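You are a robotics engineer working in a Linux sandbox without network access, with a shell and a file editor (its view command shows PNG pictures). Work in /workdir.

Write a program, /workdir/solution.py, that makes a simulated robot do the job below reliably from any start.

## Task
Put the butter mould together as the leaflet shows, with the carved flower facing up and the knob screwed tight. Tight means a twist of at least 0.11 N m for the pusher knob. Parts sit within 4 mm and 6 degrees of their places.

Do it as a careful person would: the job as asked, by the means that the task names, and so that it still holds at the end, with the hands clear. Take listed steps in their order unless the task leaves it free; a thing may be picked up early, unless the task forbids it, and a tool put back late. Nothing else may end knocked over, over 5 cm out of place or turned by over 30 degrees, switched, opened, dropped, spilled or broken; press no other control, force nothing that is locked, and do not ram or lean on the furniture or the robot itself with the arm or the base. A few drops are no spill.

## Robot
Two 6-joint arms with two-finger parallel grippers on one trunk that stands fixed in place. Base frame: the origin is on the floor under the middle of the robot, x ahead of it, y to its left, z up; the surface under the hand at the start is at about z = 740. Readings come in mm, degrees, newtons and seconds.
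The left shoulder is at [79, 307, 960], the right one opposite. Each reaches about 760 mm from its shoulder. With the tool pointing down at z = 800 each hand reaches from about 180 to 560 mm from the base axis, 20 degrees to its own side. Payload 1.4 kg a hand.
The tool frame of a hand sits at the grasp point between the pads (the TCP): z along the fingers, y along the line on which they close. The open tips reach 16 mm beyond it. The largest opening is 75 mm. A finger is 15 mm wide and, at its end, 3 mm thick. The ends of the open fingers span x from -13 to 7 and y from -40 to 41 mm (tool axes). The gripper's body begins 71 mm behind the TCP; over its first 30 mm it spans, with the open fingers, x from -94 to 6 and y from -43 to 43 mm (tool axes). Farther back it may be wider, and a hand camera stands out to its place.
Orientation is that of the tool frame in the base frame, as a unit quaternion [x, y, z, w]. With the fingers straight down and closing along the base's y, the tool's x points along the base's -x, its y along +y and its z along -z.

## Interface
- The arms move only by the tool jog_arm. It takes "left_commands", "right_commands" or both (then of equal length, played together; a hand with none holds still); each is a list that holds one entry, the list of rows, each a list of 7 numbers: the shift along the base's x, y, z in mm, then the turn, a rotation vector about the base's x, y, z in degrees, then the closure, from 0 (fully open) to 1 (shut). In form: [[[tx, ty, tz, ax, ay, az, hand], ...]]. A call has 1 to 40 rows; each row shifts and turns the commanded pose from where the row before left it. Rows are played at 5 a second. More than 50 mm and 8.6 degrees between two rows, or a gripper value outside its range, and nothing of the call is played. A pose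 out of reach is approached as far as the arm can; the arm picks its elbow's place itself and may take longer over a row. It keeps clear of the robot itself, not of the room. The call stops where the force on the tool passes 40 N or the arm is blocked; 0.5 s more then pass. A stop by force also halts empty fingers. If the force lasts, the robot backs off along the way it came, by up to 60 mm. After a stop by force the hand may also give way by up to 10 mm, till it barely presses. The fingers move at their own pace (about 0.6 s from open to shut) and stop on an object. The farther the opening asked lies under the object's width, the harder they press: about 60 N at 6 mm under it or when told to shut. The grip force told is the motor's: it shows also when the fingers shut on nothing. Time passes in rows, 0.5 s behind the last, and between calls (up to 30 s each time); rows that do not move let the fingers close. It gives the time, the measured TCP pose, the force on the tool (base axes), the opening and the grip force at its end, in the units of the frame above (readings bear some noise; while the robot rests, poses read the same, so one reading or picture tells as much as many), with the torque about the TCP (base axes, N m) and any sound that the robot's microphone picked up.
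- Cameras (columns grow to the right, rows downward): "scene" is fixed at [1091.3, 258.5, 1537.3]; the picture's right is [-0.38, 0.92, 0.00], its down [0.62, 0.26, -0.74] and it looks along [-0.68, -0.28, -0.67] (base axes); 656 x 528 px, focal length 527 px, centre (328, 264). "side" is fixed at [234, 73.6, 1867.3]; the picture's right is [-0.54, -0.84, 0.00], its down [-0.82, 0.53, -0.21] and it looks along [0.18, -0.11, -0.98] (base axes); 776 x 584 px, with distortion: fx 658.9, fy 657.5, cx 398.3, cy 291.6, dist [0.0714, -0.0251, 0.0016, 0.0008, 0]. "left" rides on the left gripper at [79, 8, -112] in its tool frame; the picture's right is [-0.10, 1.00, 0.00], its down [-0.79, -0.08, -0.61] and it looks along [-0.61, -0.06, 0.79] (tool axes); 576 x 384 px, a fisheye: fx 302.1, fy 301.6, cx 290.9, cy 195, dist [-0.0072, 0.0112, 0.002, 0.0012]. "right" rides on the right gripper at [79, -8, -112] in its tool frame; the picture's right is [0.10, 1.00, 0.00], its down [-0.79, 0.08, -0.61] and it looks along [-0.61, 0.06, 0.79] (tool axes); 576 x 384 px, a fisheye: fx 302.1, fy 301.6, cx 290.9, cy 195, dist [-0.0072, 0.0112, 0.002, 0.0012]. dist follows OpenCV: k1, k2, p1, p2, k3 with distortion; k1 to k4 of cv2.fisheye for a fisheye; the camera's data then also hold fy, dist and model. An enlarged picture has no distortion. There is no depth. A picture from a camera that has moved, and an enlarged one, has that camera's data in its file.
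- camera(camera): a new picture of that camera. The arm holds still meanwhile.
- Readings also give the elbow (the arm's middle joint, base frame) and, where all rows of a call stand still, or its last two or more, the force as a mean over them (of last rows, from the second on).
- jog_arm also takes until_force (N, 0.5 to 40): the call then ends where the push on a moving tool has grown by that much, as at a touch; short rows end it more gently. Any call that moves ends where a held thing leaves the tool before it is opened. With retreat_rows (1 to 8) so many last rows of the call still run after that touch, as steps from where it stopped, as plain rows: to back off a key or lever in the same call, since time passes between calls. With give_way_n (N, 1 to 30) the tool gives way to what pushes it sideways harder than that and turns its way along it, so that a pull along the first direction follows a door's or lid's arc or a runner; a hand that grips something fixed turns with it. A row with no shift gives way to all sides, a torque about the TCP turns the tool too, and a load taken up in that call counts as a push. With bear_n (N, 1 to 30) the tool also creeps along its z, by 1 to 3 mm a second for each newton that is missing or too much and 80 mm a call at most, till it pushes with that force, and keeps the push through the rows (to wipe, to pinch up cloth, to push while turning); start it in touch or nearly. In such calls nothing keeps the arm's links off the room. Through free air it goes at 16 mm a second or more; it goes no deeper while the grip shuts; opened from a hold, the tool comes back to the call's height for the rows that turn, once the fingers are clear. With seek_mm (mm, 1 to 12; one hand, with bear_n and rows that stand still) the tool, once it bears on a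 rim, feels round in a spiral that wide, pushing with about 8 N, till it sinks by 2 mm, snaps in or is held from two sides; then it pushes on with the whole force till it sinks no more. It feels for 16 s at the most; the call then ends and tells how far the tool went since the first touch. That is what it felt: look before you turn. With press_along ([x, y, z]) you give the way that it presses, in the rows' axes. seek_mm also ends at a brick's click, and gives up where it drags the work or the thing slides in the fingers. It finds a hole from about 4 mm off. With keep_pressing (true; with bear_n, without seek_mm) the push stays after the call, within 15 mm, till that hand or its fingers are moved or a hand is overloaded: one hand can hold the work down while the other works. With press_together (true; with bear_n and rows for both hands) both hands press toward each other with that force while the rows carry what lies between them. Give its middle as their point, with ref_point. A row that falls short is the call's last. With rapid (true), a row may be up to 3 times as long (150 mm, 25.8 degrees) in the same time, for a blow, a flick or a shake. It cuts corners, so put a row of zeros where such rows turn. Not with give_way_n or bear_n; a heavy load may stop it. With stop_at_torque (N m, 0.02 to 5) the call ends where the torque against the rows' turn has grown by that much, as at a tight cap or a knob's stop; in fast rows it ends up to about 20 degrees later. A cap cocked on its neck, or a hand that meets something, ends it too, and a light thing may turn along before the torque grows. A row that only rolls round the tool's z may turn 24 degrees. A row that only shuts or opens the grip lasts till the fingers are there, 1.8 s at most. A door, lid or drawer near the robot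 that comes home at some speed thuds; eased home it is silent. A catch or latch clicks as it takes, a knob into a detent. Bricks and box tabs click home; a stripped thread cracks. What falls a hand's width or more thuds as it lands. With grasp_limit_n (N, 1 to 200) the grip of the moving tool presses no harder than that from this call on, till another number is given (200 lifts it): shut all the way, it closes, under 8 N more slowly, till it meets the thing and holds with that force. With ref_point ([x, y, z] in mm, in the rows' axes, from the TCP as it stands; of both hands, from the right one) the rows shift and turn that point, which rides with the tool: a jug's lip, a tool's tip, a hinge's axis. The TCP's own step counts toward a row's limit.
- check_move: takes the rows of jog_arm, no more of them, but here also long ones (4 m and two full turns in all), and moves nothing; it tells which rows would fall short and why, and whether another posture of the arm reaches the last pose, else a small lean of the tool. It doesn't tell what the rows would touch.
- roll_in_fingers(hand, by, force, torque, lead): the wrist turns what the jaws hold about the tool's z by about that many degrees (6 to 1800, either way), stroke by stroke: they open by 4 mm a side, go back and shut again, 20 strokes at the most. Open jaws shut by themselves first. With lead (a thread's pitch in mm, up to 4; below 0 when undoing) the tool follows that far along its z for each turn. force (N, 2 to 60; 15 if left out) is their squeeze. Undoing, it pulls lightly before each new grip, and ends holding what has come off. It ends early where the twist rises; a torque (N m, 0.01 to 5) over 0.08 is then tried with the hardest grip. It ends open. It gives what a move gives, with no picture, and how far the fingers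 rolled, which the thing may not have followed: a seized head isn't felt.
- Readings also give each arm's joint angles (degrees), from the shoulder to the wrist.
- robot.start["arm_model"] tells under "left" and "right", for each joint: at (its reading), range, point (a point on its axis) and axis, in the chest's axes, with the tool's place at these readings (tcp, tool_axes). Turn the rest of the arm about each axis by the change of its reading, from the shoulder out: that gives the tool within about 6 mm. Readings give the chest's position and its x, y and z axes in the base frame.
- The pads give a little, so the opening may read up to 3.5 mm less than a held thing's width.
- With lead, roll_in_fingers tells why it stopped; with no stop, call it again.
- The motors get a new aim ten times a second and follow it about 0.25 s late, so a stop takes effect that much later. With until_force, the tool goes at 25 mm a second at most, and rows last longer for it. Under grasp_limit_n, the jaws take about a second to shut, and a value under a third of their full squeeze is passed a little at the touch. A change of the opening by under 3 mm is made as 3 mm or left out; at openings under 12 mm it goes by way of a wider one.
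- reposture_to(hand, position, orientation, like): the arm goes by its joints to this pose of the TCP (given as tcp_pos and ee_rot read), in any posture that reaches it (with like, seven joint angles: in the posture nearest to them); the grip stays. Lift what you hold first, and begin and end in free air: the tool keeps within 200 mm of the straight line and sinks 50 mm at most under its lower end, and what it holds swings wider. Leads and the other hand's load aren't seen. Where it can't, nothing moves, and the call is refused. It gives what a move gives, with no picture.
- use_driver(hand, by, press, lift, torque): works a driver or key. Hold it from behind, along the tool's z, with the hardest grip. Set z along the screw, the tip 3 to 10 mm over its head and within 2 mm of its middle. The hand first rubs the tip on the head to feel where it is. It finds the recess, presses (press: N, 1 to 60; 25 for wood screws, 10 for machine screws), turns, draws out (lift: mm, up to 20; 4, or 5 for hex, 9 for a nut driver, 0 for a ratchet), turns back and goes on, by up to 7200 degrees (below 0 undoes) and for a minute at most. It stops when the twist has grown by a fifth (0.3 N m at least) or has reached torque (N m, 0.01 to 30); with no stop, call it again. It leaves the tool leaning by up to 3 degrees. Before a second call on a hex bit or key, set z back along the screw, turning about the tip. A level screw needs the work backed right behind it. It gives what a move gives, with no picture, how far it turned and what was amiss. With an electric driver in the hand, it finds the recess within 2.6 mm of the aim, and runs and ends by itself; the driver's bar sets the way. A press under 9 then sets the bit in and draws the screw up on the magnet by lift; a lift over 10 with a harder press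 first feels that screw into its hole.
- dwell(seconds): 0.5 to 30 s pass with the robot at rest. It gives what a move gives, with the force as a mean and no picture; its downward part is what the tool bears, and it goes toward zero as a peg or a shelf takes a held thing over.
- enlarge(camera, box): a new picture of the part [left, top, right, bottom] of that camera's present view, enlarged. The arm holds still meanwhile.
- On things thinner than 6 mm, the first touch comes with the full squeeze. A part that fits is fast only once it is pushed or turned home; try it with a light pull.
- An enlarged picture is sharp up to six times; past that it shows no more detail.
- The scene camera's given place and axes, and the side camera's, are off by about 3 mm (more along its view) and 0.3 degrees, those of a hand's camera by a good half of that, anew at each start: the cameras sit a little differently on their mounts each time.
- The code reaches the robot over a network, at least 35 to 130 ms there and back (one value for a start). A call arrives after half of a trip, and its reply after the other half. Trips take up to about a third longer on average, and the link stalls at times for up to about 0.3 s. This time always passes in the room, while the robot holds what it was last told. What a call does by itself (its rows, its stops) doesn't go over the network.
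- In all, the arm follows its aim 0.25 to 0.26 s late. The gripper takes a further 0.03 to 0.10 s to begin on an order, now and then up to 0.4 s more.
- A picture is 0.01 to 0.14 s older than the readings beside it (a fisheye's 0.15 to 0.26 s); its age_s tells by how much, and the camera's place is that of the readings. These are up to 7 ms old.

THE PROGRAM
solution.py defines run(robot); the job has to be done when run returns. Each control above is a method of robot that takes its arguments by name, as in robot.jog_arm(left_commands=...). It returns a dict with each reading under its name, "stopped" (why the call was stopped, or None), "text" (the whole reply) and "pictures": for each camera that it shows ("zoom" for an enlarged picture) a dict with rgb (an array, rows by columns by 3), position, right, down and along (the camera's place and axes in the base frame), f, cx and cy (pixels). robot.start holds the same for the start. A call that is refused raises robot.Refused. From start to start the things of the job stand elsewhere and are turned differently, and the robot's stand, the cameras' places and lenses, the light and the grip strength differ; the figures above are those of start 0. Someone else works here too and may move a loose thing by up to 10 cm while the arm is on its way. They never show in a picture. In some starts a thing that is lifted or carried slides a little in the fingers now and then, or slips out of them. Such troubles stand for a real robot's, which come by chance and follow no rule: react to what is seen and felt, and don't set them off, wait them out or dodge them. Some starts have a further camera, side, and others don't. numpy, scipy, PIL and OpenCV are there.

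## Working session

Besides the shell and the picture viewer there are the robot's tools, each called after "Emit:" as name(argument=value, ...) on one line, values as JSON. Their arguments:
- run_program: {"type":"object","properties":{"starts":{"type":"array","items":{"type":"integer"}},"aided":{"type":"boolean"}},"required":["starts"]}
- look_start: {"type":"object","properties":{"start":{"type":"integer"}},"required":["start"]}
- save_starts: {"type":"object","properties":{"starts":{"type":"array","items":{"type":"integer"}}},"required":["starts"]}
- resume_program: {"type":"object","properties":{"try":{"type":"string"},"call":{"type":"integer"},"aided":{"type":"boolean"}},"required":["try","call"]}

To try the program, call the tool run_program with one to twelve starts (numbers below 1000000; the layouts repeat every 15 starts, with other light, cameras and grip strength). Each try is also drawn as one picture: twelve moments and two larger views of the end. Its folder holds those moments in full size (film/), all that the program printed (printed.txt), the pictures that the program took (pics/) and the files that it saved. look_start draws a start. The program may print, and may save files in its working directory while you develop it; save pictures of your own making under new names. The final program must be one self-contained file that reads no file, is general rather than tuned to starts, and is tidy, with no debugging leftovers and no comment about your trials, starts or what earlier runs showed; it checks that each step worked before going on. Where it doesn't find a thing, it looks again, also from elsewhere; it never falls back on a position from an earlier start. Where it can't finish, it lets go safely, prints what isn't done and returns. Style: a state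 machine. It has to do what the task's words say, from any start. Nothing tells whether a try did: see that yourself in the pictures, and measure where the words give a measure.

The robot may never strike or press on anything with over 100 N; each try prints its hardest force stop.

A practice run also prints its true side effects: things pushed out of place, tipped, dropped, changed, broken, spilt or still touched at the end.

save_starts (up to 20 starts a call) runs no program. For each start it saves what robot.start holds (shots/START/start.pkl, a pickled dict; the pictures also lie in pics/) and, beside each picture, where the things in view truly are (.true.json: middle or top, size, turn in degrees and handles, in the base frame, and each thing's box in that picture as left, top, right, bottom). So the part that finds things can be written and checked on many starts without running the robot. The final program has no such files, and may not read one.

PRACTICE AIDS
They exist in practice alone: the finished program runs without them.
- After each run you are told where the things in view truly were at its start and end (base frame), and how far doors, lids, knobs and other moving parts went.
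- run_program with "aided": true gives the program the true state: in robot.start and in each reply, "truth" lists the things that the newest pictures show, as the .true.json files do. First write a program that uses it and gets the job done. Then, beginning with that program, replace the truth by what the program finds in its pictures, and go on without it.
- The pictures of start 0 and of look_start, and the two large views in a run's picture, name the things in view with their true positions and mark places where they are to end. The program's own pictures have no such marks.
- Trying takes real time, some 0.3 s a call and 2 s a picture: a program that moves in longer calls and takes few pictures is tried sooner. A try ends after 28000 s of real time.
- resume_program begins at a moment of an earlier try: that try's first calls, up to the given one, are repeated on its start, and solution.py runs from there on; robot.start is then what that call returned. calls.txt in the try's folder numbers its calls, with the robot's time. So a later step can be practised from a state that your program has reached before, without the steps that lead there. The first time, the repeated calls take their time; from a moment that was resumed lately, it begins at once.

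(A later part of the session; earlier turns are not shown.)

```bash
cd /workdir && cat src/d_parts.py src/e_fit.py
```

```text
# ---------------------------------------------------------------- the mould's parts and the gripper

TABLE = 740.0
MAT = vec(295, 295, 9)
POST_TOP = 101.0
LIGHT, DARK, GREEN = range(3)


class Kind:
    """One sort of part. Its frame has the origin in the middle of its underside and x along its length."""

    def __init__(self, name, size, colour=LIGHT, period=180.0):
        self.name, self.size, self.colour = name, vec(*size), colour
        self.period = period                # it looks the same after this turn about z
        self.shape = Shape()
        self.seats = []                     # where parts of this kind belong, in the base board's frame
        self.entry = 0.0                    # how far over its seat it first meets what guides it

    @cached_property
    def corners(self):
        return np.vstack([solid.corners for solid in self.shape.solids])

    @cached_property
    def points(self):
        return hull_points(self.shape.solids, 6.0)

    def twins(self, pose):
        """The poses in which the part looks the same."""
        return [pose @ spin(0, 0, yaw) for yaw in np.arange(0, 360, self.period or 360)]


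def base_kind():
    kind = Kind('base board', (200, 120, POST_TOP))
    kind.shape.slab(199.3, 119.3, 18)
    for x in (-1, 1):
        kind.shape.lathe(35 * x, 0, [(4.1, 18), (4.1, 23.5), (2.5, 26.1)], rims=(0, 2))
        for y in (-1, 1):
            kind.shape.lathe(80 * x, 36 * y, [(4, 18), (4, 98.3), (2.6, 100.8)], rims=(0, 2))
    return kind


def plate_kind():
    kind = Kind('flower plate', (107, 53, 18))
    kind.shape.slab(*kind.size)
    kind.shape.ring(18 * UP, (3.75, 3.75), count=8)
    for k, way in enumerate(compass(8)):
        kind.shape.ring(18 * UP + 13.5 * way, (7.1, 3.2), yaw=45 * k, count=10)
    for x in (-1, 1):
        for y in (-1, 1):
            kind.shape.ring(vec(37 * x, 9 * y, 18), (11, 4), yaw=28 * x * y, count=14)
    kind.seats, kind.entry = [flat(0, 0, 18)], 8.0
    return kind


def side_kind():
    kind = Kind('side board', (188, 16, 60), period=360.0)
    near, far = 54.8, 68.3
    grooved = [(94, 8), (far, 8), (far, 3), (near, 3), (near, 8)]
    kind.shape.prism([(-94, -8), (94, -8)] + grooved + [(-x, y) for x, y in grooved[::-1]], 60, 0.3)
    kind.shape.filled((-94, 94), (-8, 3), (0, 60))
    for xs in ((-94, -far), (-near, near), (far, 94)):
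        kind.shape.filled(xs, (3, 8), (0, 60))
    for x in (-80, 80):
        kind.shape.ring(vec(x, 0, 60), (4.55, 4.55))
    kind.seats, kind.entry = [flat(0, -36, 18), flat(0, 36, 18, 180)], POST_TOP - 18
    return kind


def end_kind():
    kind = Kind('end board', (65, 12, 60), colour=DARK)
    kind.shape.slab(*kind.size, 1.0)
    kind.seats, kind.entry = [flat(x, 0, 18, 90) for x in (-61.5, 61.5)], 60.0
    return kind


def tie_kind():
    kind = Kind('tie bar', (104, 18, 14), colour=DARK)
    kind.shape.slab(*kind.size, 0.5)
    for x in (-36, 36):
        kind.shape.ring(vec(x, 0, 14), (4.6, 4.6))
    kind.seats, kind.entry = [flat(x, 0, 78, 90) for x in (-80, 80)], POST_TOP - 78
    return kind


def pusher_kind():
    kind = Kind('pusher', (107, 53, 72))
    kind.shape.slab(107, 53, 14, 1.1)
    kind.shape.lathe(0, 0, [(11, 14), (11, 61)], rims=(0, 1))
    kind.shape.lathe(0, 0, [(4, 61), (4, 70.8), (3, 71.8)], rims=(0, 2), wooden=False)
    kind.seats, kind.entry = [flat(0, 0, 36)], 42.0
    return kind


def knob_kind():
    kind = Kind('knob', (42, 42, 36), colour=DARK, period=0.0)
    kind.shape.lathe(0, 0, [(12, 0), (12, 13)], rims=(0,))
    kind.shape.lathe(0, 0, [(12, 13), (19.5, 16), (21, 20), (21, 29), (18, 34), (6, 36)], bends=(1, 2, 3, 4))
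    kind.seats, kind.entry = [flat(0, 0, 97)], 11.0
    return kind


def mat_kind():
    kind = Kind('mat', MAT, colour=GREEN, period=90.0)
    kind.shape.slab(*MAT)
    return kind


BASE, PLATE, SIDE, END, TIE, PUSHER, KNOB, MATS = (
    make() for make in (base_kind, plate_kind, side_kind, end_kind, tie_kind, pusher_kind, knob_kind, mat_kind))
LEAFLET = [PLATE, SIDE, SIDE, END, END, TIE, TIE, PUSHER, KNOB]

WIDEST = 75.0
FINGER = [(16, -8, 3), (0, -20, 6), (-13, -30, 8.5), (-20, -36, 11.5), (-40, -58, 20), (-55, -96, 25), (-66, -96, 25)]
FINGER_FRONT = 7.0                          # FINGER: z, x of the back edge, thickness (tool frame)


def finger_shape(side):
    """The finger on the tool's +y or -y side, with its inner face at y = 0."""
    shape = Shape()
    levels = np.array([[(x, y, z) for x in (FINGER_FRONT, back) for y in (0, side * thick)]
                       for z, back, thick in FINGER], float)
    shape.solids = [Solid(np.vstack(pair)) for pair in zip(levels, levels[1:])]
    return shape


def palm_shape():
    shape = Shape()
    shape.solids = [block((-98, 8), (-43, 43), (-88, -64)), block((-98, -15), (-30, 30), (-140, -88)),
                    block((-120, 32), (-60, 60), (-200, -140)), block((-15, 70), (-14, 14), (-130, -118))]
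    return shape


def hull_points(solids, pitch):
    """Points all over the surfaces of convex bodies, about pitch apart."""
    points = []
    for solid in solids:
        for a, b, c in solid.corners[ConvexHull(solid.corners).simplices]:
            n = int(np.ceil(2 * max(np.linalg.norm(v) for v in (b - a, c - b, a - c)) / pitch))
            i, j = np.nonzero(np.add.outer(np.arange(n + 1), np.arange(n + 1)) <= n)
            points.append(a + np.outer(i, b - a) / n + np.outer(j, c - a) / n)
    points = np.vstack([solid.corners for solid in solids] + points)
    first = np.unique(np.floor(points / pitch), axis=0, return_index=True)[1]
    return np.vstack([solid.corners for solid in solids] + [points[first]])


FINGERS = {side: finger_shape(side) for side in (-1, 1)}
PALM = palm_shape()
CAMERA_HOUSING = block((68, 102), (-25, 25), (-139, -105))
FINGER_POINTS = {side: hull_points(shape.solids, 5.0) for side, shape in FINGERS.items()}
PALM_POINTS = hull_points(PALM.solids + [CAMERA_HOUSING], 14.0)


def hand_points(opening):
    """Points all over the gripper, in the tool frame."""
    return np.vstack([points + (0, side * opening / 2, 0) for side, points in FINGER_POINTS.items()] + [PALM_POINTS])


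# ---------------------------------------------------------------- estimating poses from pictures

class Numbers:
    """Plain unknown numbers."""

    def __init__(self, count):
        self.value = np.zeros(count)

    @staticmethod
    def moved(value, step):
        return value + step


class Node:
    """An unknown pose in its parent's frame (the base frame if there is none), with or without a shape."""

    moved = staticmethod(nudged)

    def __init__(self, value, parent=None, shape=None):
        self.value, self.parent, self.shape = value, parent, shape

    @property
    def pose(self):
        return self.parent.pose @ self.value if self.parent else self.value

    def lineage(self):
        return [self] + (self.parent.lineage() if self.parent else [])

    def leverage(self, points, directions):
        """How far points of this node move along the directions for each of its six steps."""
        axes = self.parent.pose[:3, :3] if self.parent else np.eye(3)
        return np.c_[directions @ axes, np.radians(np.cross(points - self.pose[:3, 3], directions)) @ axes]


class Belief:
    """All unknowns with their joint covariance: an extended Kalman filter. Doubts are standard deviations."""

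    def __init__(self):
        self.unknowns, self.cov = [], np.zeros((0, 0))

    def add(self, unknown, doubt):
        unknown.slot = slice(len(self.cov), len(self.cov) + len(doubt))
        self.unknowns.append(unknown)
        self.cov = np.pad(self.cov, (0, len(doubt)))
        self.loosen(unknown, doubt)
        return unknown

    def loosen(self, unknown, doubt):
        self.cov[unknown.slot, unknown.slot] += np.diag(np.square(doubt))

    def derive(self, unknown, doubt, terms=()):
        """From now on this unknown's error is a sum of (other unknown, matrix) terms, plus fresh doubt."""
        F = np.zeros((len(doubt), len(self.cov)))
        for other, matrix in terms:
            F[:, other.slot] += matrix
        rows = F @ self.cov
        self.cov[unknown.slot], self.cov[:, unknown.slot] = rows, rows.T
        self.cov[unknown.slot, unknown.slot] = rows @ F.T
        self.loosen(unknown, doubt)

    def doubt(self, unknown):
        return np.sqrt(np.diag(self.cov)[unknown.slot])

    def save(self):
        return [unknown.value for unknown in self.unknowns], self.cov.copy()

    def restore(self, saved):
        for unknown, value in zip(self.unknowns, saved[0]):
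            unknown.value = value
        self.cov = saved[1].copy()

    def shift(self, saved, steps):
        """Set all unknowns to their saved values, moved by the steps."""
        for unknown, value in zip(self.unknowns, saved[0]):
            if steps[unknown.slot].any():
                unknown.value = unknown.moved(value, steps[unknown.slot])


def sample(image, uv):
    """Bilinear samples of an image at an array of pixel places."""
    grid = uv.astype(np.float32).reshape(len(uv), -1, 2)
    values = cv2.remap(image, grid, None, cv2.INTER_LINEAR, borderMode=cv2.BORDER_REPLICATE)
    return values.reshape(uv.shape[:-1] + image.shape[2:])


class View:
    """A picture without distortion, the node of the camera that took it, and what may hide things in it."""

    BINS = 12

    def __init__(self, picture, camera):
        self.rgb = np.ascontiguousarray(picture['rgb'][..., :3]).astype(np.float32)
        self.f, self.centre = picture['f'], vec(picture['cx'], picture['cy']) - 0.5
        self.size = vec(self.rgb.shape[1], self.rgb.shape[0])
        self.camera, self.covers = camera, []
        self._tensors, self._layers = {}, {}

    def project(self, points):
        x = apply(inv(self.camera.pose), points)
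        depth = np.maximum(x[..., 2:], 1.0)
        return x[..., :2] / depth * self.f + self.centre, depth[..., 0]

    def inside(self, uv, margin=3):
        return ((uv > margin) & (uv < self.size - 1 - margin)).all(-1)

    def hidden(self, points, owner):
        eye = self.camera.pose[:3, 3]
        mask = np.zeros(len(points), bool)
        for node in {owner, *self.covers} if len(points) else ():
            back = inv(node.pose)
            own_eye, own_points = apply(back, eye), apply(back, points)
            for solid in node.shape.solids:
                mask |= solid.blocks(own_eye, own_points)
        return mask

    @cached_property
    def colours(self):
        """For each pixel, how well it suits light wood, dark wood and a mat (0 to 1), by its redness."""
        logs = np.log(cv2.GaussianBlur(self.rgb, (0, 0), 1.0) + 4)
        redness = logs[..., 0] - logs[..., 1]
        redness -= np.clip(np.percentile(redness[::4, ::4], 65), 0.15, 0.42)
        return np.dstack([np.interp(redness, *ramp) for ramp in (
            ((-0.24, -0.15, 0.12, 0.22), (0, 1, 1, 0)), ((-0.15, 0, 0.12), (0, 0.4, 1)), ((-0.22, -0.12), (1, 0)))])

    def tensor(self, blur):
        """Colour structure tensor (xx, xy, yy), and the local brightness."""
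        if blur not in self._tensors:
            smooth = cv2.GaussianBlur(self.rgb, (0, 0), blur)
            gx, gy = (cv2.Sobel(smooth, cv2.CV_32F, *order, scale=1 / 8) for order in ((1, 0), (0, 1)))
            light = cv2.GaussianBlur(smooth.mean(2), (0, 0), 2 * blur)
            self._tensors[blur] = cv2.merge([(gx * gx).sum(2), (gx * gy).sum(2), (gy * gy).sum(2), light])
        return self._tensors[blur]

    def strength(self, uv, normals, blur):
        """Edge strength across the normals at these places (points x places x 2); about 1 at a faint edge."""
        xx, xy, yy, light = np.moveaxis(sample(self.tensor(blur), uv), -1, 0)
        nx, ny = normals[:, :1], normals[:, 1:]
        across = np.maximum(xx * nx * nx + 2 * xy * nx * ny + yy * ny * ny, 0)
        along = np.maximum(xx + yy - across, 0)
        return np.maximum(np.sqrt(across) - np.sqrt(along), 0) * np.hypot(blur, 1.2) / (1.2 + 0.035 * light)

    def layers(self, cell):
        """For each direction of edge, a coarse map (a cell is so many pixels) of where there is one."""
        if cell not in self._layers:
            xx, xy, yy, light = cv2.split(self.tensor(1.0))
            size = np.sqrt(np.sqrt((xx - yy) ** 2 + 4 * xy ** 2)) * np.hypot(1.0, 1.2) / (1.2 + 0.035 * light)
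            merit, heading = size ** 2 / (size ** 2 + 1.5), np.arctan2(2 * xy, xx - yy)
            maps = []
            for k in range(self.BINS):
                layer = merit * np.maximum(np.cos(heading - np.float32(2 * np.pi * k / self.BINS)), 0) ** 4
                layer = cv2.dilate(layer.astype(np.float32), np.ones((cell + 1, cell + 1), np.uint8))
                maps.append(cv2.GaussianBlur(layer[::cell, ::cell], (0, 0), 0.6))
            self._layers[cell] = np.array(maps)
        return self._layers[cell]


class Trace:
    """The visible edge points of one node in one view."""

    def __init__(self, view, node):
        self.view, self.node = view, node
        T = node.pose
        places, tangents, weights, probes = node.shape.contour(apply(inv(T), view.camera.pose[:3, 3]))
        uv, depth = view.project(apply(T, places))
        ok = view.inside(uv) & (depth > 20)
        ok[ok] = ~view.hidden(apply(T, probes[ok]), node)
        self.places, self.weights, self.uv = places[ok], weights[ok], uv[ok]
        self.share = self.weights.sum() / weights.sum()
        along = unit(view.project(apply(T, (places + 0.2 * tangents)[ok]))[0] - self.uv)
        self.normals = np.c_[along[:, 1], -along[:, 0]]
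        self.scale = view.f / depth[ok]     # pixels per mm

    def __len__(self):
        return len(self.places)

    def scan(self, reach, blur):
        """List the edges in the picture within reach pixels of each point."""
        step = max(0.5, blur / 2)
        offsets = np.arange(-np.ceil(reach / step) - 1, np.ceil(reach / step) + 2) * step
        line = self.uv[:, None] + offsets[:, None] * self.normals[:, None]
        aside = np.c_[-self.normals[:, 1], self.normals[:, 0]] * np.clip(0.4 * self.scale, 0.5, 2.0)[:, None]
        s = sum(self.view.strength(line + k * aside[:, None], self.normals, blur) for k in (-1, 0, 1)) / 3
        left, mid, right = s[:, :-2], s[:, 1:-1], s[:, 2:]
        peak = (mid > left) & (mid >= right)
        bend = np.where(peak, left + right - 2 * mid, -1.0)
        self.found = offsets[1:-1] + step * np.where(peak, 0.5 * (left - right) / np.minimum(bend, -1e-9), 0)
        self.merit = np.where(peak, mid ** 2 / (mid ** 2 + 1.0), 0) * (mid > 0.4)

    def moved(self):
        """How many pixels each point has moved across its edge since the trace was made."""
        return ((self.view.project(apply(self.node.pose, self.places))[0] - self.uv) * self.normals).sum(1)

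    def match(self, spread):
        """Each point's distance to its likeliest edge in pixels, and the weight that this deserves."""
        gaps = self.found - self.moved()[:, None]
        odds = self.merit * np.exp(-0.5 * (gaps / spread) ** 2)
        rows, best = np.arange(len(gaps)), odds.argmax(1)
        noise = 4.0 * (0.25 ** 2 + (0.12 * self.scale) ** 2 + (0.3 * spread) ** 2)
        return gaps[rows, best], odds[rows, best] / (odds.sum(1) + 0.25) * self.weights / noise

    def slopes(self, count):
        """Pixels across the edge for a step of each of the belief's count numbers."""
        points = apply(self.node.pose, self.places)
        camera = self.view.camera.pose
        x = apply(inv(camera), points)
        pull = np.c_[self.normals, -(self.normals * x[:, :2]).sum(1) / x[:, 2]] * (self.view.f / x[:, 2:])
        pull = pull @ camera[:3, :3].T
        own, seer = set(self.node.lineage()), set(self.view.camera.lineage())
        J = np.zeros((len(self), count))
        for node in own ^ seer:
            J[:, node.slot] = node.leverage(points, pull) * (1 if node in own else -1)
        return J

    def hits(self):
        """For each point, how well it lies on an edge of the picture (0 to 1)."""
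        slack = np.maximum(1.0, 0.3 * self.scale)[:, None]
        self.scan(3 * slack.max(), 1.0)
        return (self.merit * np.exp(-0.5 * (self.found / slack) ** 2)).max(1)


def traces_of(view, nodes):
    return [trace for trace in (Trace(view, node) for node in nodes) if len(trace) >= 4]


def support(traces):
    """The share of the edge points that lie on edges of the picture."""
    weight = sum(trace.weights.sum() for trace in traces)
    return sum(trace.hits() @ trace.weights for trace in traces) / weight if weight else 0.0


def warp_slopes(trace, middle):
    """Pixels across the edge for a shift (two), a twist and a zoom about the middle."""
    arms, normals = trace.uv - middle, trace.normals
    return np.c_[normals, arms[:, 0] * normals[:, 1] - arms[:, 1] * normals[:, 0], (arms * normals).sum(1)]


def seek(belief, traces):
    """Slide, twist and zoom the traces over their picture as far as the belief allows.

    Returns the best few matches, each as a list of every trace's pixels to go across its edges.
    """
    view = traces[0].view
    uv, normals, weights = (np.concatenate([getattr(t, name) for t in traces]) for name in ('uv', 'normals', 'weights'))
    middle = uv.mean(0)
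    radius = np.linalg.norm(uv - middle, axis=1).max()
    warps = [warp_slopes(trace, middle) for trace in traces]
    B = np.vstack(warps) / (1, 1, radius, radius)
    gain = np.linalg.solve(B.T @ B + np.eye(4), B.T) @ np.vstack([t.slopes(len(belief.cov)) for t in traces])
    spans = 3 * np.sqrt(np.einsum('ij,jk,ik->i', gain, belief.cov, gain))
    reach = min(spans[:2].max(), 260)
    if spans.max() < 2.5 * np.median(traces[0].scale):
        return []
    cell = max(2, int(np.ceil(reach / 22)))
    cells = int(np.ceil(reach / cell))
    pad = 2 * cells + 4
    layers = np.pad(view.layers(cell), ((0, 0), (pad, pad), (pad, pad)))
    windows = np.lib.stride_tricks.sliding_window_view(layers, (2 * cells + 1,) * 2, axis=(1, 2))
    every = max(1, len(uv) // 200)
    arms, weights = (uv - middle)[::every], weights[::every]
    headings = np.arctan2(normals[::every, 1], normals[::every, 0])
    twists, zooms = (np.linspace(-1, 1, 2 * n + 1) * (n > 0) * min(span / radius, most)
                     for span, most in zip(spans[2:], (0.4, 0.15)) for n in [min(4, round(span / (2.5 * cell)))])
    matches = []
    for twist in twists:
        kinds = np.round((headings + twist) * view.BINS / np.pi).astype(int) % view.BINS
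        for zoom in zooms:
            places = middle + arms @ np.array([[1 + zoom, twist], [-twist, 1 + zoom]])
            corner = np.clip(np.round(places / cell).astype(int) + pad - cells, 0, np.array(windows.shape[2:0:-1]) - 1)
            scores = np.tensordot(weights, windows[kinds, corner[:, 1], corner[:, 0]], 1)
            for _ in range(3):
                row, column = np.unravel_index(scores.argmax(), scores.shape)
                matches.append((scores[row, column], vec((column - cells) * cell, (row - cells) * cell, twist, zoom)))
                scores[max(row - 2, 0):row + 3, max(column - 2, 0):column + 3] = 0
    matches.sort(key=lambda match: -match[0])
    best = []
    for score, warp in matches:
        if score > 0.8 * matches[0][0] and all(np.linalg.norm((warp - other)[:2]) > 2.5 * cell for other in best):
            best.append(warp)
    return [[slopes @ warp for slopes in warps] for warp in best[:3]]


def fit(belief, view, nodes, hint=None, reaches=(2.5, 1.2, 0.6)):
    """Update the belief so that the nodes' edges lie on the picture's. hint: a match of seek to start from.

    reaches: how many mm to search in each round. Returns the surprise: the update's size in doubts.
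    """
    prior = belief.save()
    P, steps = prior[1], np.zeros(len(belief.cov))
    pull, used, H = np.zeros(0), np.zeros(0, int), np.zeros((0, 0))

    def advance(traces, matches):
        J = np.vstack([trace.slopes(len(P)) for trace in traces])
        gaps, weights = (np.concatenate(column) for column in zip(*matches))
        used = np.flatnonzero(J.any(0))
        J = J[:, used]
        H = J.T @ (J * weights[:, None])
        pull = np.linalg.solve(np.eye(len(used)) + H @ P[np.ix_(used, used)], J.T @ (gaps * weights) + H @ steps[used])
        steps[:] = P[:, used] @ pull
        belief.shift(prior, steps)
        return pull, used, H

    if hint:
        traces = traces_of(view, nodes)
        for _ in range(2):
            advance(traces, [(goal - t.moved(), t.weights / (4 * t.scale) ** 2) for t, goal in zip(traces, hint)])
    for reach in reaches:
        traces = traces_of(view, nodes)
        if not traces:
            break
        spreads = [max(0.9, reach * np.median(trace.scale)) for trace in traces]
        for trace, spread in zip(traces, spreads):
            trace.scan(2.5 * spread, 1.0 if spread < 5 else 2.0)
        for narrowing in (1.0, 0.85, 0.7):
            pull, used, H = advance(traces, [t.match(spread * narrowing) for t, spread in zip(traces, spreads)])
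    cov = P - P[:, used] @ np.linalg.solve(np.eye(len(used)) + H @ P[np.ix_(used, used)], H) @ P[used]
    belief.cov = (cov + cov.T) / 2
    return float(np.sqrt(max(pull @ steps[used], 0)))
```

```bash
cd /workdir && cat src/e_search.py src/f_robot.py src/g_world.py
```

```text
# ---------------------------------------------------------------- searching the table

class Figure:
    """What a thing, with all that is fitted on it, shows from any side. members: (kind, pose) pairs."""

    def __init__(self, members):
        self.members, self._aspects = members, {}
        self.corners = np.vstack([apply(pose, kind.corners) for kind, pose in members])

    def _shown(self, eye, points):
        return ~np.any([solid.blocks(apply(inv(pose), eye), apply(inv(pose), points))
                        for kind, pose in self.members for solid in kind.shape.solids], axis=0)

    def aspect(self, eye):
        """A few edge points (place, tangent, weight) and surface points (place, colour) seen from about this side."""
        key = tuple(np.round(unit(eye) * 6).astype(int))
        if key not in self._aspects:
            eye, edges, skin = unit(eye) * 900, [], []
            for kind, pose in self.members:
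                places, tangents, weights, probes = kind.shape.contour(apply(inv(pose), eye))
                rows = np.c_[apply(pose, places), tangents @ pose[:3, :3].T, weights]
                edges.append(rows[self._shown(eye, apply(pose, probes))])
                points = apply(pose, kind.shape.skin[:, :3] + 0.5 * kind.shape.skin[:, 3:])
                skin.append(np.c_[points, np.full(len(points), kind.colour)][self._shown(eye, points)])
            edges, skin = np.vstack(edges), np.vstack(skin)
            self._aspects[key] = edges[::1 + len(edges) // 110], skin[::1 + len(skin) // 30]
        return self._aspects[key]


class Sweep:
    """A view's edges and colours laid out over a stretch of the table, at many heights, to search for shapes in."""

    CELL, RISE, TILE, RIM = 3.0, 4.0, 40, 76            # mm, mm, cells, cells
    FLOOR = TABLE + MAT[2] / 2

    def __init__(self, view, low, high, height=104.0):
        self.view, self.camera_pose, self.low = view, view.camera.pose, np.asarray(low, float)
        self.counts = np.ceil((high - self.low) / self.CELL).astype(int)
        self.tiles = np.ceil(self.counts / self.TILE).astype(int)
        ticks = [lo + self.CELL * np.arange(-self.RIM, n * self.TILE + self.RIM) for lo, n in zip(self.low, self.tiles)]
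        grid = np.stack(np.meshgrid(*ticks, [self.FLOOR], indexing='ij'), -1)[:, :, 0]
        depth = view.project(np.r_[(self.low + high) / 2, TABLE])[1]
        cell = int(np.clip(round(2.2 * view.f / depth), 1, 8))
        edges = view.layers(cell)
        edges = np.clip(edges - 0.6 * edges.mean(0), 0, 1)
        colours = view.colours[::cell, ::cell]
        maps = np.dstack([*edges, colours])
        maps = (255 * np.pad(maps, ((0, 0), (0, 0), (0, 1)))).astype(np.uint8)
        levels = []
        for rise in np.arange(0, height + self.RISE, self.RISE):
            uv = (view.project(grid + rise * UP)[0] / cell).astype(np.float32)
            fours = [cv2.remap(np.ascontiguousarray(maps[..., k:k + 4]), uv, None, cv2.INTER_LINEAR,
                               borderValue=(50,) * 4) for k in range(0, maps.shape[2], 4)]
            levels.append(np.dstack(fours).transpose(2, 0, 1).copy())
        self.windows = np.lib.stride_tricks.sliding_window_view(np.array(levels), (self.TILE,) * 2, axis=(2, 3))

    def covers(self, place):
        return (np.abs(place - self.low - self.counts * self.CELL / 2) < self.counts * self.CELL / 2).all()

    def _mean(self, places, layers, weights, tile):
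        cells = np.round(places[:, :2] / self.CELL).astype(int) + self.RIM + self.TILE * tile
        levels = np.clip(np.round(places[:, 2] / self.RISE).astype(int), 0, len(self.windows) - 1)
        return np.tensordot((weights / weights.sum() / 255).astype(np.float32), self.windows[levels, layers, cells[:, 0], cells[:, 1]], 1)

    def candidates(self, figure, rest, period, count):
        """The likeliest places of a figure that lies as rest says, turned about the upright: (score, pose)."""
        view, eye = self.view, self.camera_pose[:3, 3]
        radius = np.linalg.norm(apply(rest, figure.corners)[:, :2], axis=1).max()
        yaws = np.linspace(0, period, max(1, round(np.radians(period) * radius / 8)), endpoint=False)
        best = np.zeros((2, *(self.tiles * self.TILE)))
        for tile in map(np.array, np.ndindex(*self.tiles)):
            centre = np.r_[self.low + (tile + 0.5) * self.TILE * self.CELL, self.FLOOR]
            if not view.inside(view.project(centre)[0], -view.size.min() / 3):
                continue
            patch = best[(slice(None), *(slice(k * self.TILE, (k + 1) * self.TILE) for k in tile))]
            for yaw in yaws:
                T = spin(0, 0, yaw) @ rest
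                edges, skin = figure.aspect(apply(inv(T), eye - centre))
                ends = apply(T, [edges[:, :3], edges[:, :3] + edges[:, 3:6]])
                along = np.diff(view.project(ends + centre)[0], axis=0)[0]
                layers = np.round(np.arctan2(-along[:, 0], along[:, 1]) * view.BINS / np.pi).astype(int) % view.BINS
                colour = self._mean(apply(T, skin[:, :3]), view.BINS + skin[:, 3].astype(int), np.ones(len(skin)), tile)
                score = self._mean(ends[0], layers, edges[:, 6], tile) * (0.5 + 0.5 * colour)
                patch[1][score > patch[0]] = yaw
                np.maximum(patch[0], score, out=patch[0])
        scores, found = best[0, :self.counts[0], :self.counts[1]], []
        for _ in range(count):
            i, j = np.unravel_index(scores.argmax(), scores.shape)
            found.append((scores[i, j], flat(*(self.low + self.CELL * vec(i, j)), self.FLOOR, best[1, i, j]) @ rest))
            scores[max(i - 5, 0):i + 6, max(j - 5, 0):j + 6] = 0
        return found


# ---------------------------------------------------------------- arms and cameras

def camera_pose(picture):
    u, _, vt = np.linalg.svd(np.c_[picture['right'], picture['down'], picture['along']])
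    return frame(picture['position'], u @ vt)


class Arm:
    """One arm. Poses given to it are true ones; it keeps learning how its readings differ from the truth."""

    FRICTION = vec(0.06, 0.18, 0.14, 0.2, 0.24, 0.33)      # degrees by which each joint trails its command
    ERRORS = np.r_[[0.7, 0.8, 0.8, 1.5, 1.5, 2.0], [0.8] * 4, [1.5] * 3, [1.0] * 3, [2.0] * 3]
    PLAY = vec(0.9, 0.9, 0.9, 0.2, 0.2, 0.2)              # error that no posture explains
    JITTER = vec(0.4, 0.4, 0.4, 0.15, 0.15, 0.15)         # error that is new after every move

    def __init__(self, robot, name, belief):
        self.robot, self.name, self.belief = robot, name, belief
        start = robot.start
        self.linkage = Linkage(start['arm_model'][name], frame(start['chest position']))
        self.read = self.aim = self._reading(start)
        self.errors = belief.add(Numbers(len(self.ERRORS)), self.ERRORS)
        self.tool = belief.add(Node(self.read, shape=PALM), self.PLAY)
        self.slopes = self._slopes(self.read)
        belief.derive(self.tool, self.PLAY, [(self.errors, self.slopes)])
        self.fingers = {side: Node(np.eye(4), self.tool, shape) for side, shape in FINGERS.items()}
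        self.links = Node(np.eye(4), shape=Shape())
        self.trail = np.zeros(6)            # the way each joint last moved
        self.opening = WIDEST               # as ordered
        self.load = None
        self._follow(start)

    def _reading(self, reply):
        return frame(reply[self.name + '_tcp_pos'], Rotation.from_quat(reply[self.name + '_ee_rot']).as_matrix())

    def _slopes(self, read):
        """The tool's error for each of the arm's errors: joint offsets, joint sag, tool offsets and a shift."""
        T, points, axes = self.linkage.forward(self.linkage.inverse(read)[0])
        joints = np.c_[np.radians(np.cross(axes, T[:3, 3] - points)), axes].T
        weight = (np.cross(apply(T, (-44, 0, -110)) - points, -UP) * axes).sum(1) / 300
        return np.c_[joints, (joints * weight)[:, 1:5], np.kron(np.eye(2), T[:3, :3]), np.eye(6, 3)]

    def _follow(self, reply):
        """Carry the belief over to a new reading."""
        read = self._reading(reply)
        slopes = self._slopes(read)
        way = offset(read, self.read)
        kept = np.exp(-np.linalg.norm(way[:3]) / 400 - np.linalg.norm(way[3:]) / 120)
        change = slopes - kept * self.slopes
        self.tool.value = nudged(read, kept * offset(self.tool.value, self.read) + change @ self.errors.value)
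        self.belief.derive(self.tool, np.hypot(self.PLAY * np.sqrt(1 - kept ** 2), self.JITTER),
                           [(self.tool, kept * np.eye(6)), (self.errors, change)])
        self.read, self.slopes, self.reply = read, slopes, reply
        self.width, self.force = reply[self.name + '_width'], vec(*reply[self.name + '_force'])
        for side, finger in self.fingers.items():
            finger.value = frame((0, side * self.width / 2, 0))
        self.links.shape.solids = self.rods(self.joints())

    def rods(self, q):
        T, points, _ = self.linkage.forward(q)
        return [Rod(a, b, 50.0) for a, b in zip(points[1:], [*points[2:], apply(T, (-44, 0, -150))])]

    def joints(self):
        return self.linkage.inverse(self.read)[0]

    def reading_for(self, T):
        """What the arm would read with its tool truly at T."""
        way = offset(T, self.tool.value)
        kept = np.exp(-np.linalg.norm(way[:3]) / 400 - np.linalg.norm(way[3:]) / 120)
        error = offset(self.tool.value, self.read)
        guess = nudged(T, -error)
        return nudged(T, -kept * error - (self._slopes(guess) - kept * self.slopes) @ self.errors.value)

    def room(self, T):
        """Degrees left to the nearest joint limit with the tool at about T."""
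        return self.linkage.inverse(nudged(T, -offset(self.tool.value, self.read)))[1]

    def _row(self, step):
        return [*map(float, step), float(np.clip(1 - self.opening / WIDEST, 0, 1))]

    def jog(self, steps, **options):
        """Play steps of the commanded pose. Returns why the arm stopped short, if it did."""
        for first in range(0, len(steps), 40):
            rows = [self._row(step) for step in steps[first:first + 40]]
            reply = self.robot.jog_arm(**{self.name + '_commands': [rows]}, **options)
            self._follow(reply)
            if reply['stopped']:
                self.aim = self.read
                return reply['stopped']
        return None

    def glide(self, poses, strained=False, **options):
        """Pass through true tool poses, one a row, making up for the joints' friction, and come to rest.

        strained: something has kept the tool from its last aim, so that the rows have to start from there.
        """
        q = self.joints()
        if not strained:
            self.aim = self.linkage.forward(q + self.FRICTION * self.trail)[0]
        steps = []
        for T in poses:
            goal = self.linkage.inverse(self.reading_for(T))[0]
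            self.trail = np.where(np.abs(goal - q) > 0.02, np.sign(goal - q), self.trail)
            q, last = goal, self.aim
            self.aim = self.linkage.forward(q + self.FRICTION * self.trail)[0]
            step = offset(self.aim, last)
            pieces = int(np.ceil(max(np.linalg.norm(step[:3]) / 48, np.linalg.norm(step[3:]) / 8.4, 1e-9)))
            steps += [step / pieces] * pieces
        return self.jog(steps + [np.zeros(6)] * 2, **options)

    def slide(self, T, pace=25.0, **options):
        """Go straight to a true tool pose, by about pace mm a row."""
        start = self.tool.value
        way = offset(T, start)
        rows = int(np.ceil(max(np.linalg.norm(way[:3]), 5 * np.linalg.norm(way[3:]), 1e-9) / pace))
        return self.glide([nudged(start, way * (k + 1) / rows) for k in range(rows)], **options)

    def set_fingers(self, opening, **options):
        self.opening = opening
        return self.jog([np.zeros(6)] * 4, **options)

    def roll(self, **options):
        """Turn what is between the fingers, stroke by stroke. Returns the reply's text."""
        reply = self.robot.roll_in_fingers(hand=self.name, **options)
        self._follow(reply)
        self.aim, self.opening = self.read, self.width
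        return reply['text']


class Camera:
    """A fixed camera, or one that rides on an arm."""

    def __init__(self, robot, name, belief, arm=None):
        self.robot, self.name, self.arm = robot, name, arm
        self.lens = robot.start['pictures'][name]
        pose = camera_pose(self.lens)
        if arm:
            self.node = belief.add(Node(inv(arm.read) @ pose, arm.tool), [1.8] * 3 + [0.25] * 3)
        else:
            self.node = belief.add(Node(pose), [3.5] * 3 + [0.35] * 3)

    def pixels(self, slopes):
        """Where rays (x / z, y / z) lie in the plain picture."""
        lens = self.lens
        K = np.array([[lens['f'], 0, lens['cx']], [0, lens.get('fy', lens['f']), lens['cy']], [0, 0, 1]], float)
        rays, still = np.c_[slopes, np.ones(len(slopes))], np.zeros(3)
        if lens.get('model') == 'fisheye':
            return cv2.fisheye.projectPoints(rays[None], still, still, K, np.array(lens['dist'], float))[0][0]
        return cv2.projectPoints(rays, still, still, K, np.array(lens.get('dist', np.zeros(5)), float))[0][:, 0]

    def box(self, points):
        """The part of the plain picture whose enlargement shows the points; None if they are out of view."""
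        x = apply(inv(self.node.pose), points)
        slopes = np.clip(x[:, :2] / np.maximum(x[:, 2:], 1.0), -1.3, 1.3)
        low, high = slopes.min(0), slopes.max(0)
        size = vec(*self.lens['rgb'].shape[1::-1])
        if self.arm:
            # The enlargement is the square round the box: a flat box gives a better hold on its height.
            middle = np.clip((low + high) / 2, (-0.9, -0.6), (0.9, 0.6))
            half = np.clip(np.maximum(high - middle, middle - low).max() * 1.08, 0.2, 1.1)
            (left, row), (right, other_row) = self.pixels(middle + [(-half, 0), (half, 0)])
            corners = np.array([(left, (row + other_row) / 2 - 8), (right, (row + other_row) / 2 + 8)])
        else:
            uv = self.pixels(slopes)
            low, high = np.maximum(uv.min(0), 0), np.minimum(uv.max(0), size)
            if (high - low).min() < 8:
                return None
            half = size * np.clip(((high - low + 8) / size).max(), 1 / 6, 1) / 2
            middle = np.clip((low + high) / 2, half, size - half)
            corners = np.array([middle - half, middle + half])
        corners = np.clip(np.round(corners), 0, size).astype(int)
        return corners.ravel().tolist() if (corners[1] - corners[0]).min() >= 8 else None

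    def view(self, points):
        box = self.box(points)
        if box is None:
            return None
        return View(self.robot.enlarge(camera=self.name, box=box)['pictures']['zoom'], self.node)


# ---------------------------------------------------------------- what is where

class Thing(Node):
    """A part or a mat. Its parent is a tool while it is held, and the base board once it is fitted."""

    def __init__(self, kind):
        super().__init__(np.eye(4), shape=kind.shape)
        self.kind = kind
        self.found = False

    def box(self, margin=0.0):
        """Corners of the box round it, in the base frame."""
        x, y, z = self.kind.size
        x, y = x / 2 + margin, y / 2 + margin
        return apply(self.pose, [(a, b, c) for a in (-x, x) for b in (-y, y) for c in (-margin, z + margin)])


def fixture(pose, *solids):
    node = Node(pose, shape=Shape())
    node.shape.solids = list(solids)
    return node


def gap(points, nodes, limit=40.0):
    """The distance from the points to the nearest of the nodes' solids, up to a limit."""
    low, high = points.min(0), points.max(0)
    for node in nodes:
        pose, own = node.pose, None
        for solid in node.shape.solids:
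            middle = apply(pose, solid.middle)
            if np.linalg.norm(middle - np.clip(middle, low, high)) < solid.radius + limit:
                own = apply(inv(pose), points) if own is None else own
                near = own[((own - solid.middle) ** 2).sum(1) < (solid.radius + limit) ** 2]
                limit = min(limit, solid.distance(near).min(initial=limit))
    return limit


class World:
    """The robot's picture of itself and of the things on the table."""

    SEEN, SURE = 0.5, 0.58                                # least support for a fit to be used, and to be trusted
    RESTING = vec(6, 6, 0.2, 0.1, 0.1, 5)                 # doubts about a thing that lies flat,
    LEANING = vec(6, 6, 4, 4, 4, 5)                       # one that may lean on an edge,
    GRIPPED = vec(2, 0.3, 2, 0.8, 2.5, 0.8)               # and one in the fingers (tool axes)
    SLIPPED = vec(6, 0.5, 6, 1, 7, 1)
    FITTED = vec(0.5, 0.5, 0.5, 0.4, 0.4, 0.4)

    def __init__(self, robot):
        self.robot, self.belief = robot, Belief()
        self.arms = [Arm(robot, name, self.belief) for name in ('right', 'left')]
        for arm in self.arms:
            arm.camera = Camera(robot, arm.name, self.belief, arm)
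        self.fixed_cameras = [Camera(robot, name, self.belief) for name in ('scene', 'side')
                              if name in robot.start['pictures']]
        self.stock = [self.belief.add(Thing(kind), [0] * 6) for kind in (BASE, MATS, MATS, *LEAFLET)]
        self.base = self.stock[0]
        self.fixtures = [fixture(np.eye(4), block((-100, 140), (-450, 450), (TABLE, TABLE + 100)))]

    @property
    def things(self):
        return [thing for thing in self.stock if (self.base if thing.parent is self.base else thing).found]

    @property
    def missing(self):
        return [thing for thing in self.stock if not thing.found]

    def of_kind(self, kind):
        return [thing for thing in self.things if thing.kind is kind]

    def lacking(self, kind):
        return next((thing for thing in self.missing if thing.kind is kind), None)

    def family(self, root):
        return [root] + [thing for thing in self.stock if thing.parent is root]

    def attach(self, thing, parent, doubt, pose=None):
        """Give a thing a new parent (None: the table), and start afresh with its pose."""
        pose = thing.pose if pose is None else pose
        thing.parent, thing.value, thing.found = parent, inv(parent.pose) @ pose if parent else pose, True
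        self.belief.derive(thing, doubt)

    def lose(self, thing):
        self.attach(thing, None, [0] * 6)
        thing.found = False

    def bedded(self, kind, pose):
        """How a thing with this face down comes to rest here, on the table or a mat: its pose and the doubts."""
        if kind is MATS:
            return flat(*pose[:2, 3], TABLE, yaw_of(pose)), np.zeros(6)
        points = apply(pose, kind.points)
        middle, floor = (points.min(0) + points.max(0)) / 2, points[:, 2].min()
        foot = points[points[:, 2] < floor + 0.5]
        probes = np.vstack([middle, foot])
        mats = self.of_kind(MATS)
        depths = np.max([(MAT[:2] / 2 - np.abs(apply(inv(mat.pose), probes)[:, :2])).min(1) for mat in mats]
                        + [np.full(len(probes), -99.0)], axis=0)
        if depths[0] > 12:
            return raised(pose, TABLE + MAT[2] - floor), self.RESTING
        if depths.max() < -8:
            return raised(pose, TABLE - floor), self.RESTING if len(mats) == 2 else self.LEANING
        rows = np.c_[foot[:, :2] - middle[:2], np.ones(len(foot))]
        a, b, c = linprog([0, 0, 1], -rows, -MAT[2] * (depths[1:] > 0), bounds=[(-0.3, 0.3)] * 2 + [(0, None)]).x
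        tipped = frame((*middle[:2], TABLE + c), rot(np.degrees([b, -a, 0])))
        return tipped @ frame((-middle[0], -middle[1], -floor)) @ pose, self.LEANING

    def lay(self, thing, pose, camera=None):
        """Let a thing rest at about this pose. If a camera showed it there, it shares that camera's error."""
        pose, doubt = self.bedded(thing.kind, pose)
        self.attach(thing, None, doubt, pose)
        if camera:
            ray = pose[:3, 3] - camera.pose[:3, 3]
            ways = np.c_[np.eye(2), -ray[:2] / ray[2]]
            terms = [(node, np.eye(6, 2) @ node.leverage(pose[:3, 3], ways)) for node in camera.lineage()]
            self.belief.derive(thing, doubt, terms)

    def mat_row(self):
        """A frame between the two mats, x pointing away from the robot, and how far they reach to either side."""
        right, left = sorted((mat.pose[:3, 3] for mat in self.of_kind(MATS)), key=lambda p: p[1])
        way = left - right
        return flat(*(left + right) / 2, np.degrees(np.arctan2(-way[0], way[1]))), (np.linalg.norm(way) + MAT[0]) / 2

    def covers(self):
        robot = [node for arm in self.arms for node in (arm.tool, arm.links, *arm.fingers.values())]
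        return self.things + self.fixtures + robot

    def lock(self, view, root, stray=None):
        """Fit a thing, with all that is fitted on it, to a view. stray: how far it may have moved unnoticed.

        Returns how well the picture bears it out; None if it is hidden there.
        """
        belief, nodes = self.belief, self.family(root)
        view.covers = self.covers()
        if sum(trace.weights.sum() for trace in traces_of(view, nodes)) < 14:
            return None
        before, results = belief.save(), []
        for doubt, handicap in [(np.zeros(6), 0.0)] + [(stray, 0.05)] * (stray is not None):
            belief.restore(before)
            belief.loosen(root, doubt)
            prior = belief.save()
            for hint in seek(belief, traces_of(view, nodes)) or [None]:
                surprise = fit(belief, view, nodes, hint)
                results.append((support(traces_of(view, nodes)) - handicap - 0.0015 * surprise ** 2, belief.save()))
                belief.restore(prior)
        score, after = max(results, key=lambda result: result[0])
        belief.restore(after if score > self.SEEN else before)
        return score

    def stray(self, thing):
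        if thing.parent is None:
            return vec(10, 10, 0.3, 0.3, 0.3, 5)
        return self.SLIPPED if thing.parent is not self.base else vec(2, 2, 8, 3, 3, 2)

    def views(self, cameras, points):
        for camera in cameras:
            self.belief.loosen(camera.node, (0.1, 0.1, 0.1, 0.01, 0.01, 0.01))
        return [view for view in (camera.view(points) for camera in cameras) if view]

    def judge(self, views, things):
        """Fit things to views. Returns for each its best support, None if it is hidden in all of them.

        What the views don't bear out leaves the belief as it was.
        """
        before = self.belief.save()
        scores = {thing: [] for thing in things}
        for view in views:
            for thing in things:
                scores[thing].append(self.lock(view, thing, self.stray(thing)))
        best = {thing: max((s for s in found if s is not None), default=None) for thing, found in scores.items()}
        doubtful = [thing for thing in things if self.SEEN < (best[thing] or 0) < self.SURE]
        if doubtful:
            self.belief.restore(before)
            best.update(self.judge(views, [thing for thing in things if thing not in doubtful]))
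        return best

    def look(self, cameras, things, points=None):
        """Look at things with these cameras. Returns those that didn't show where they should."""
        points = np.vstack([thing.box(8) for thing in things]) if points is None else points
        best = self.judge(self.views(cameras, points), things)
        return [thing for thing in things if (best[thing] or 0) < self.SURE]
```

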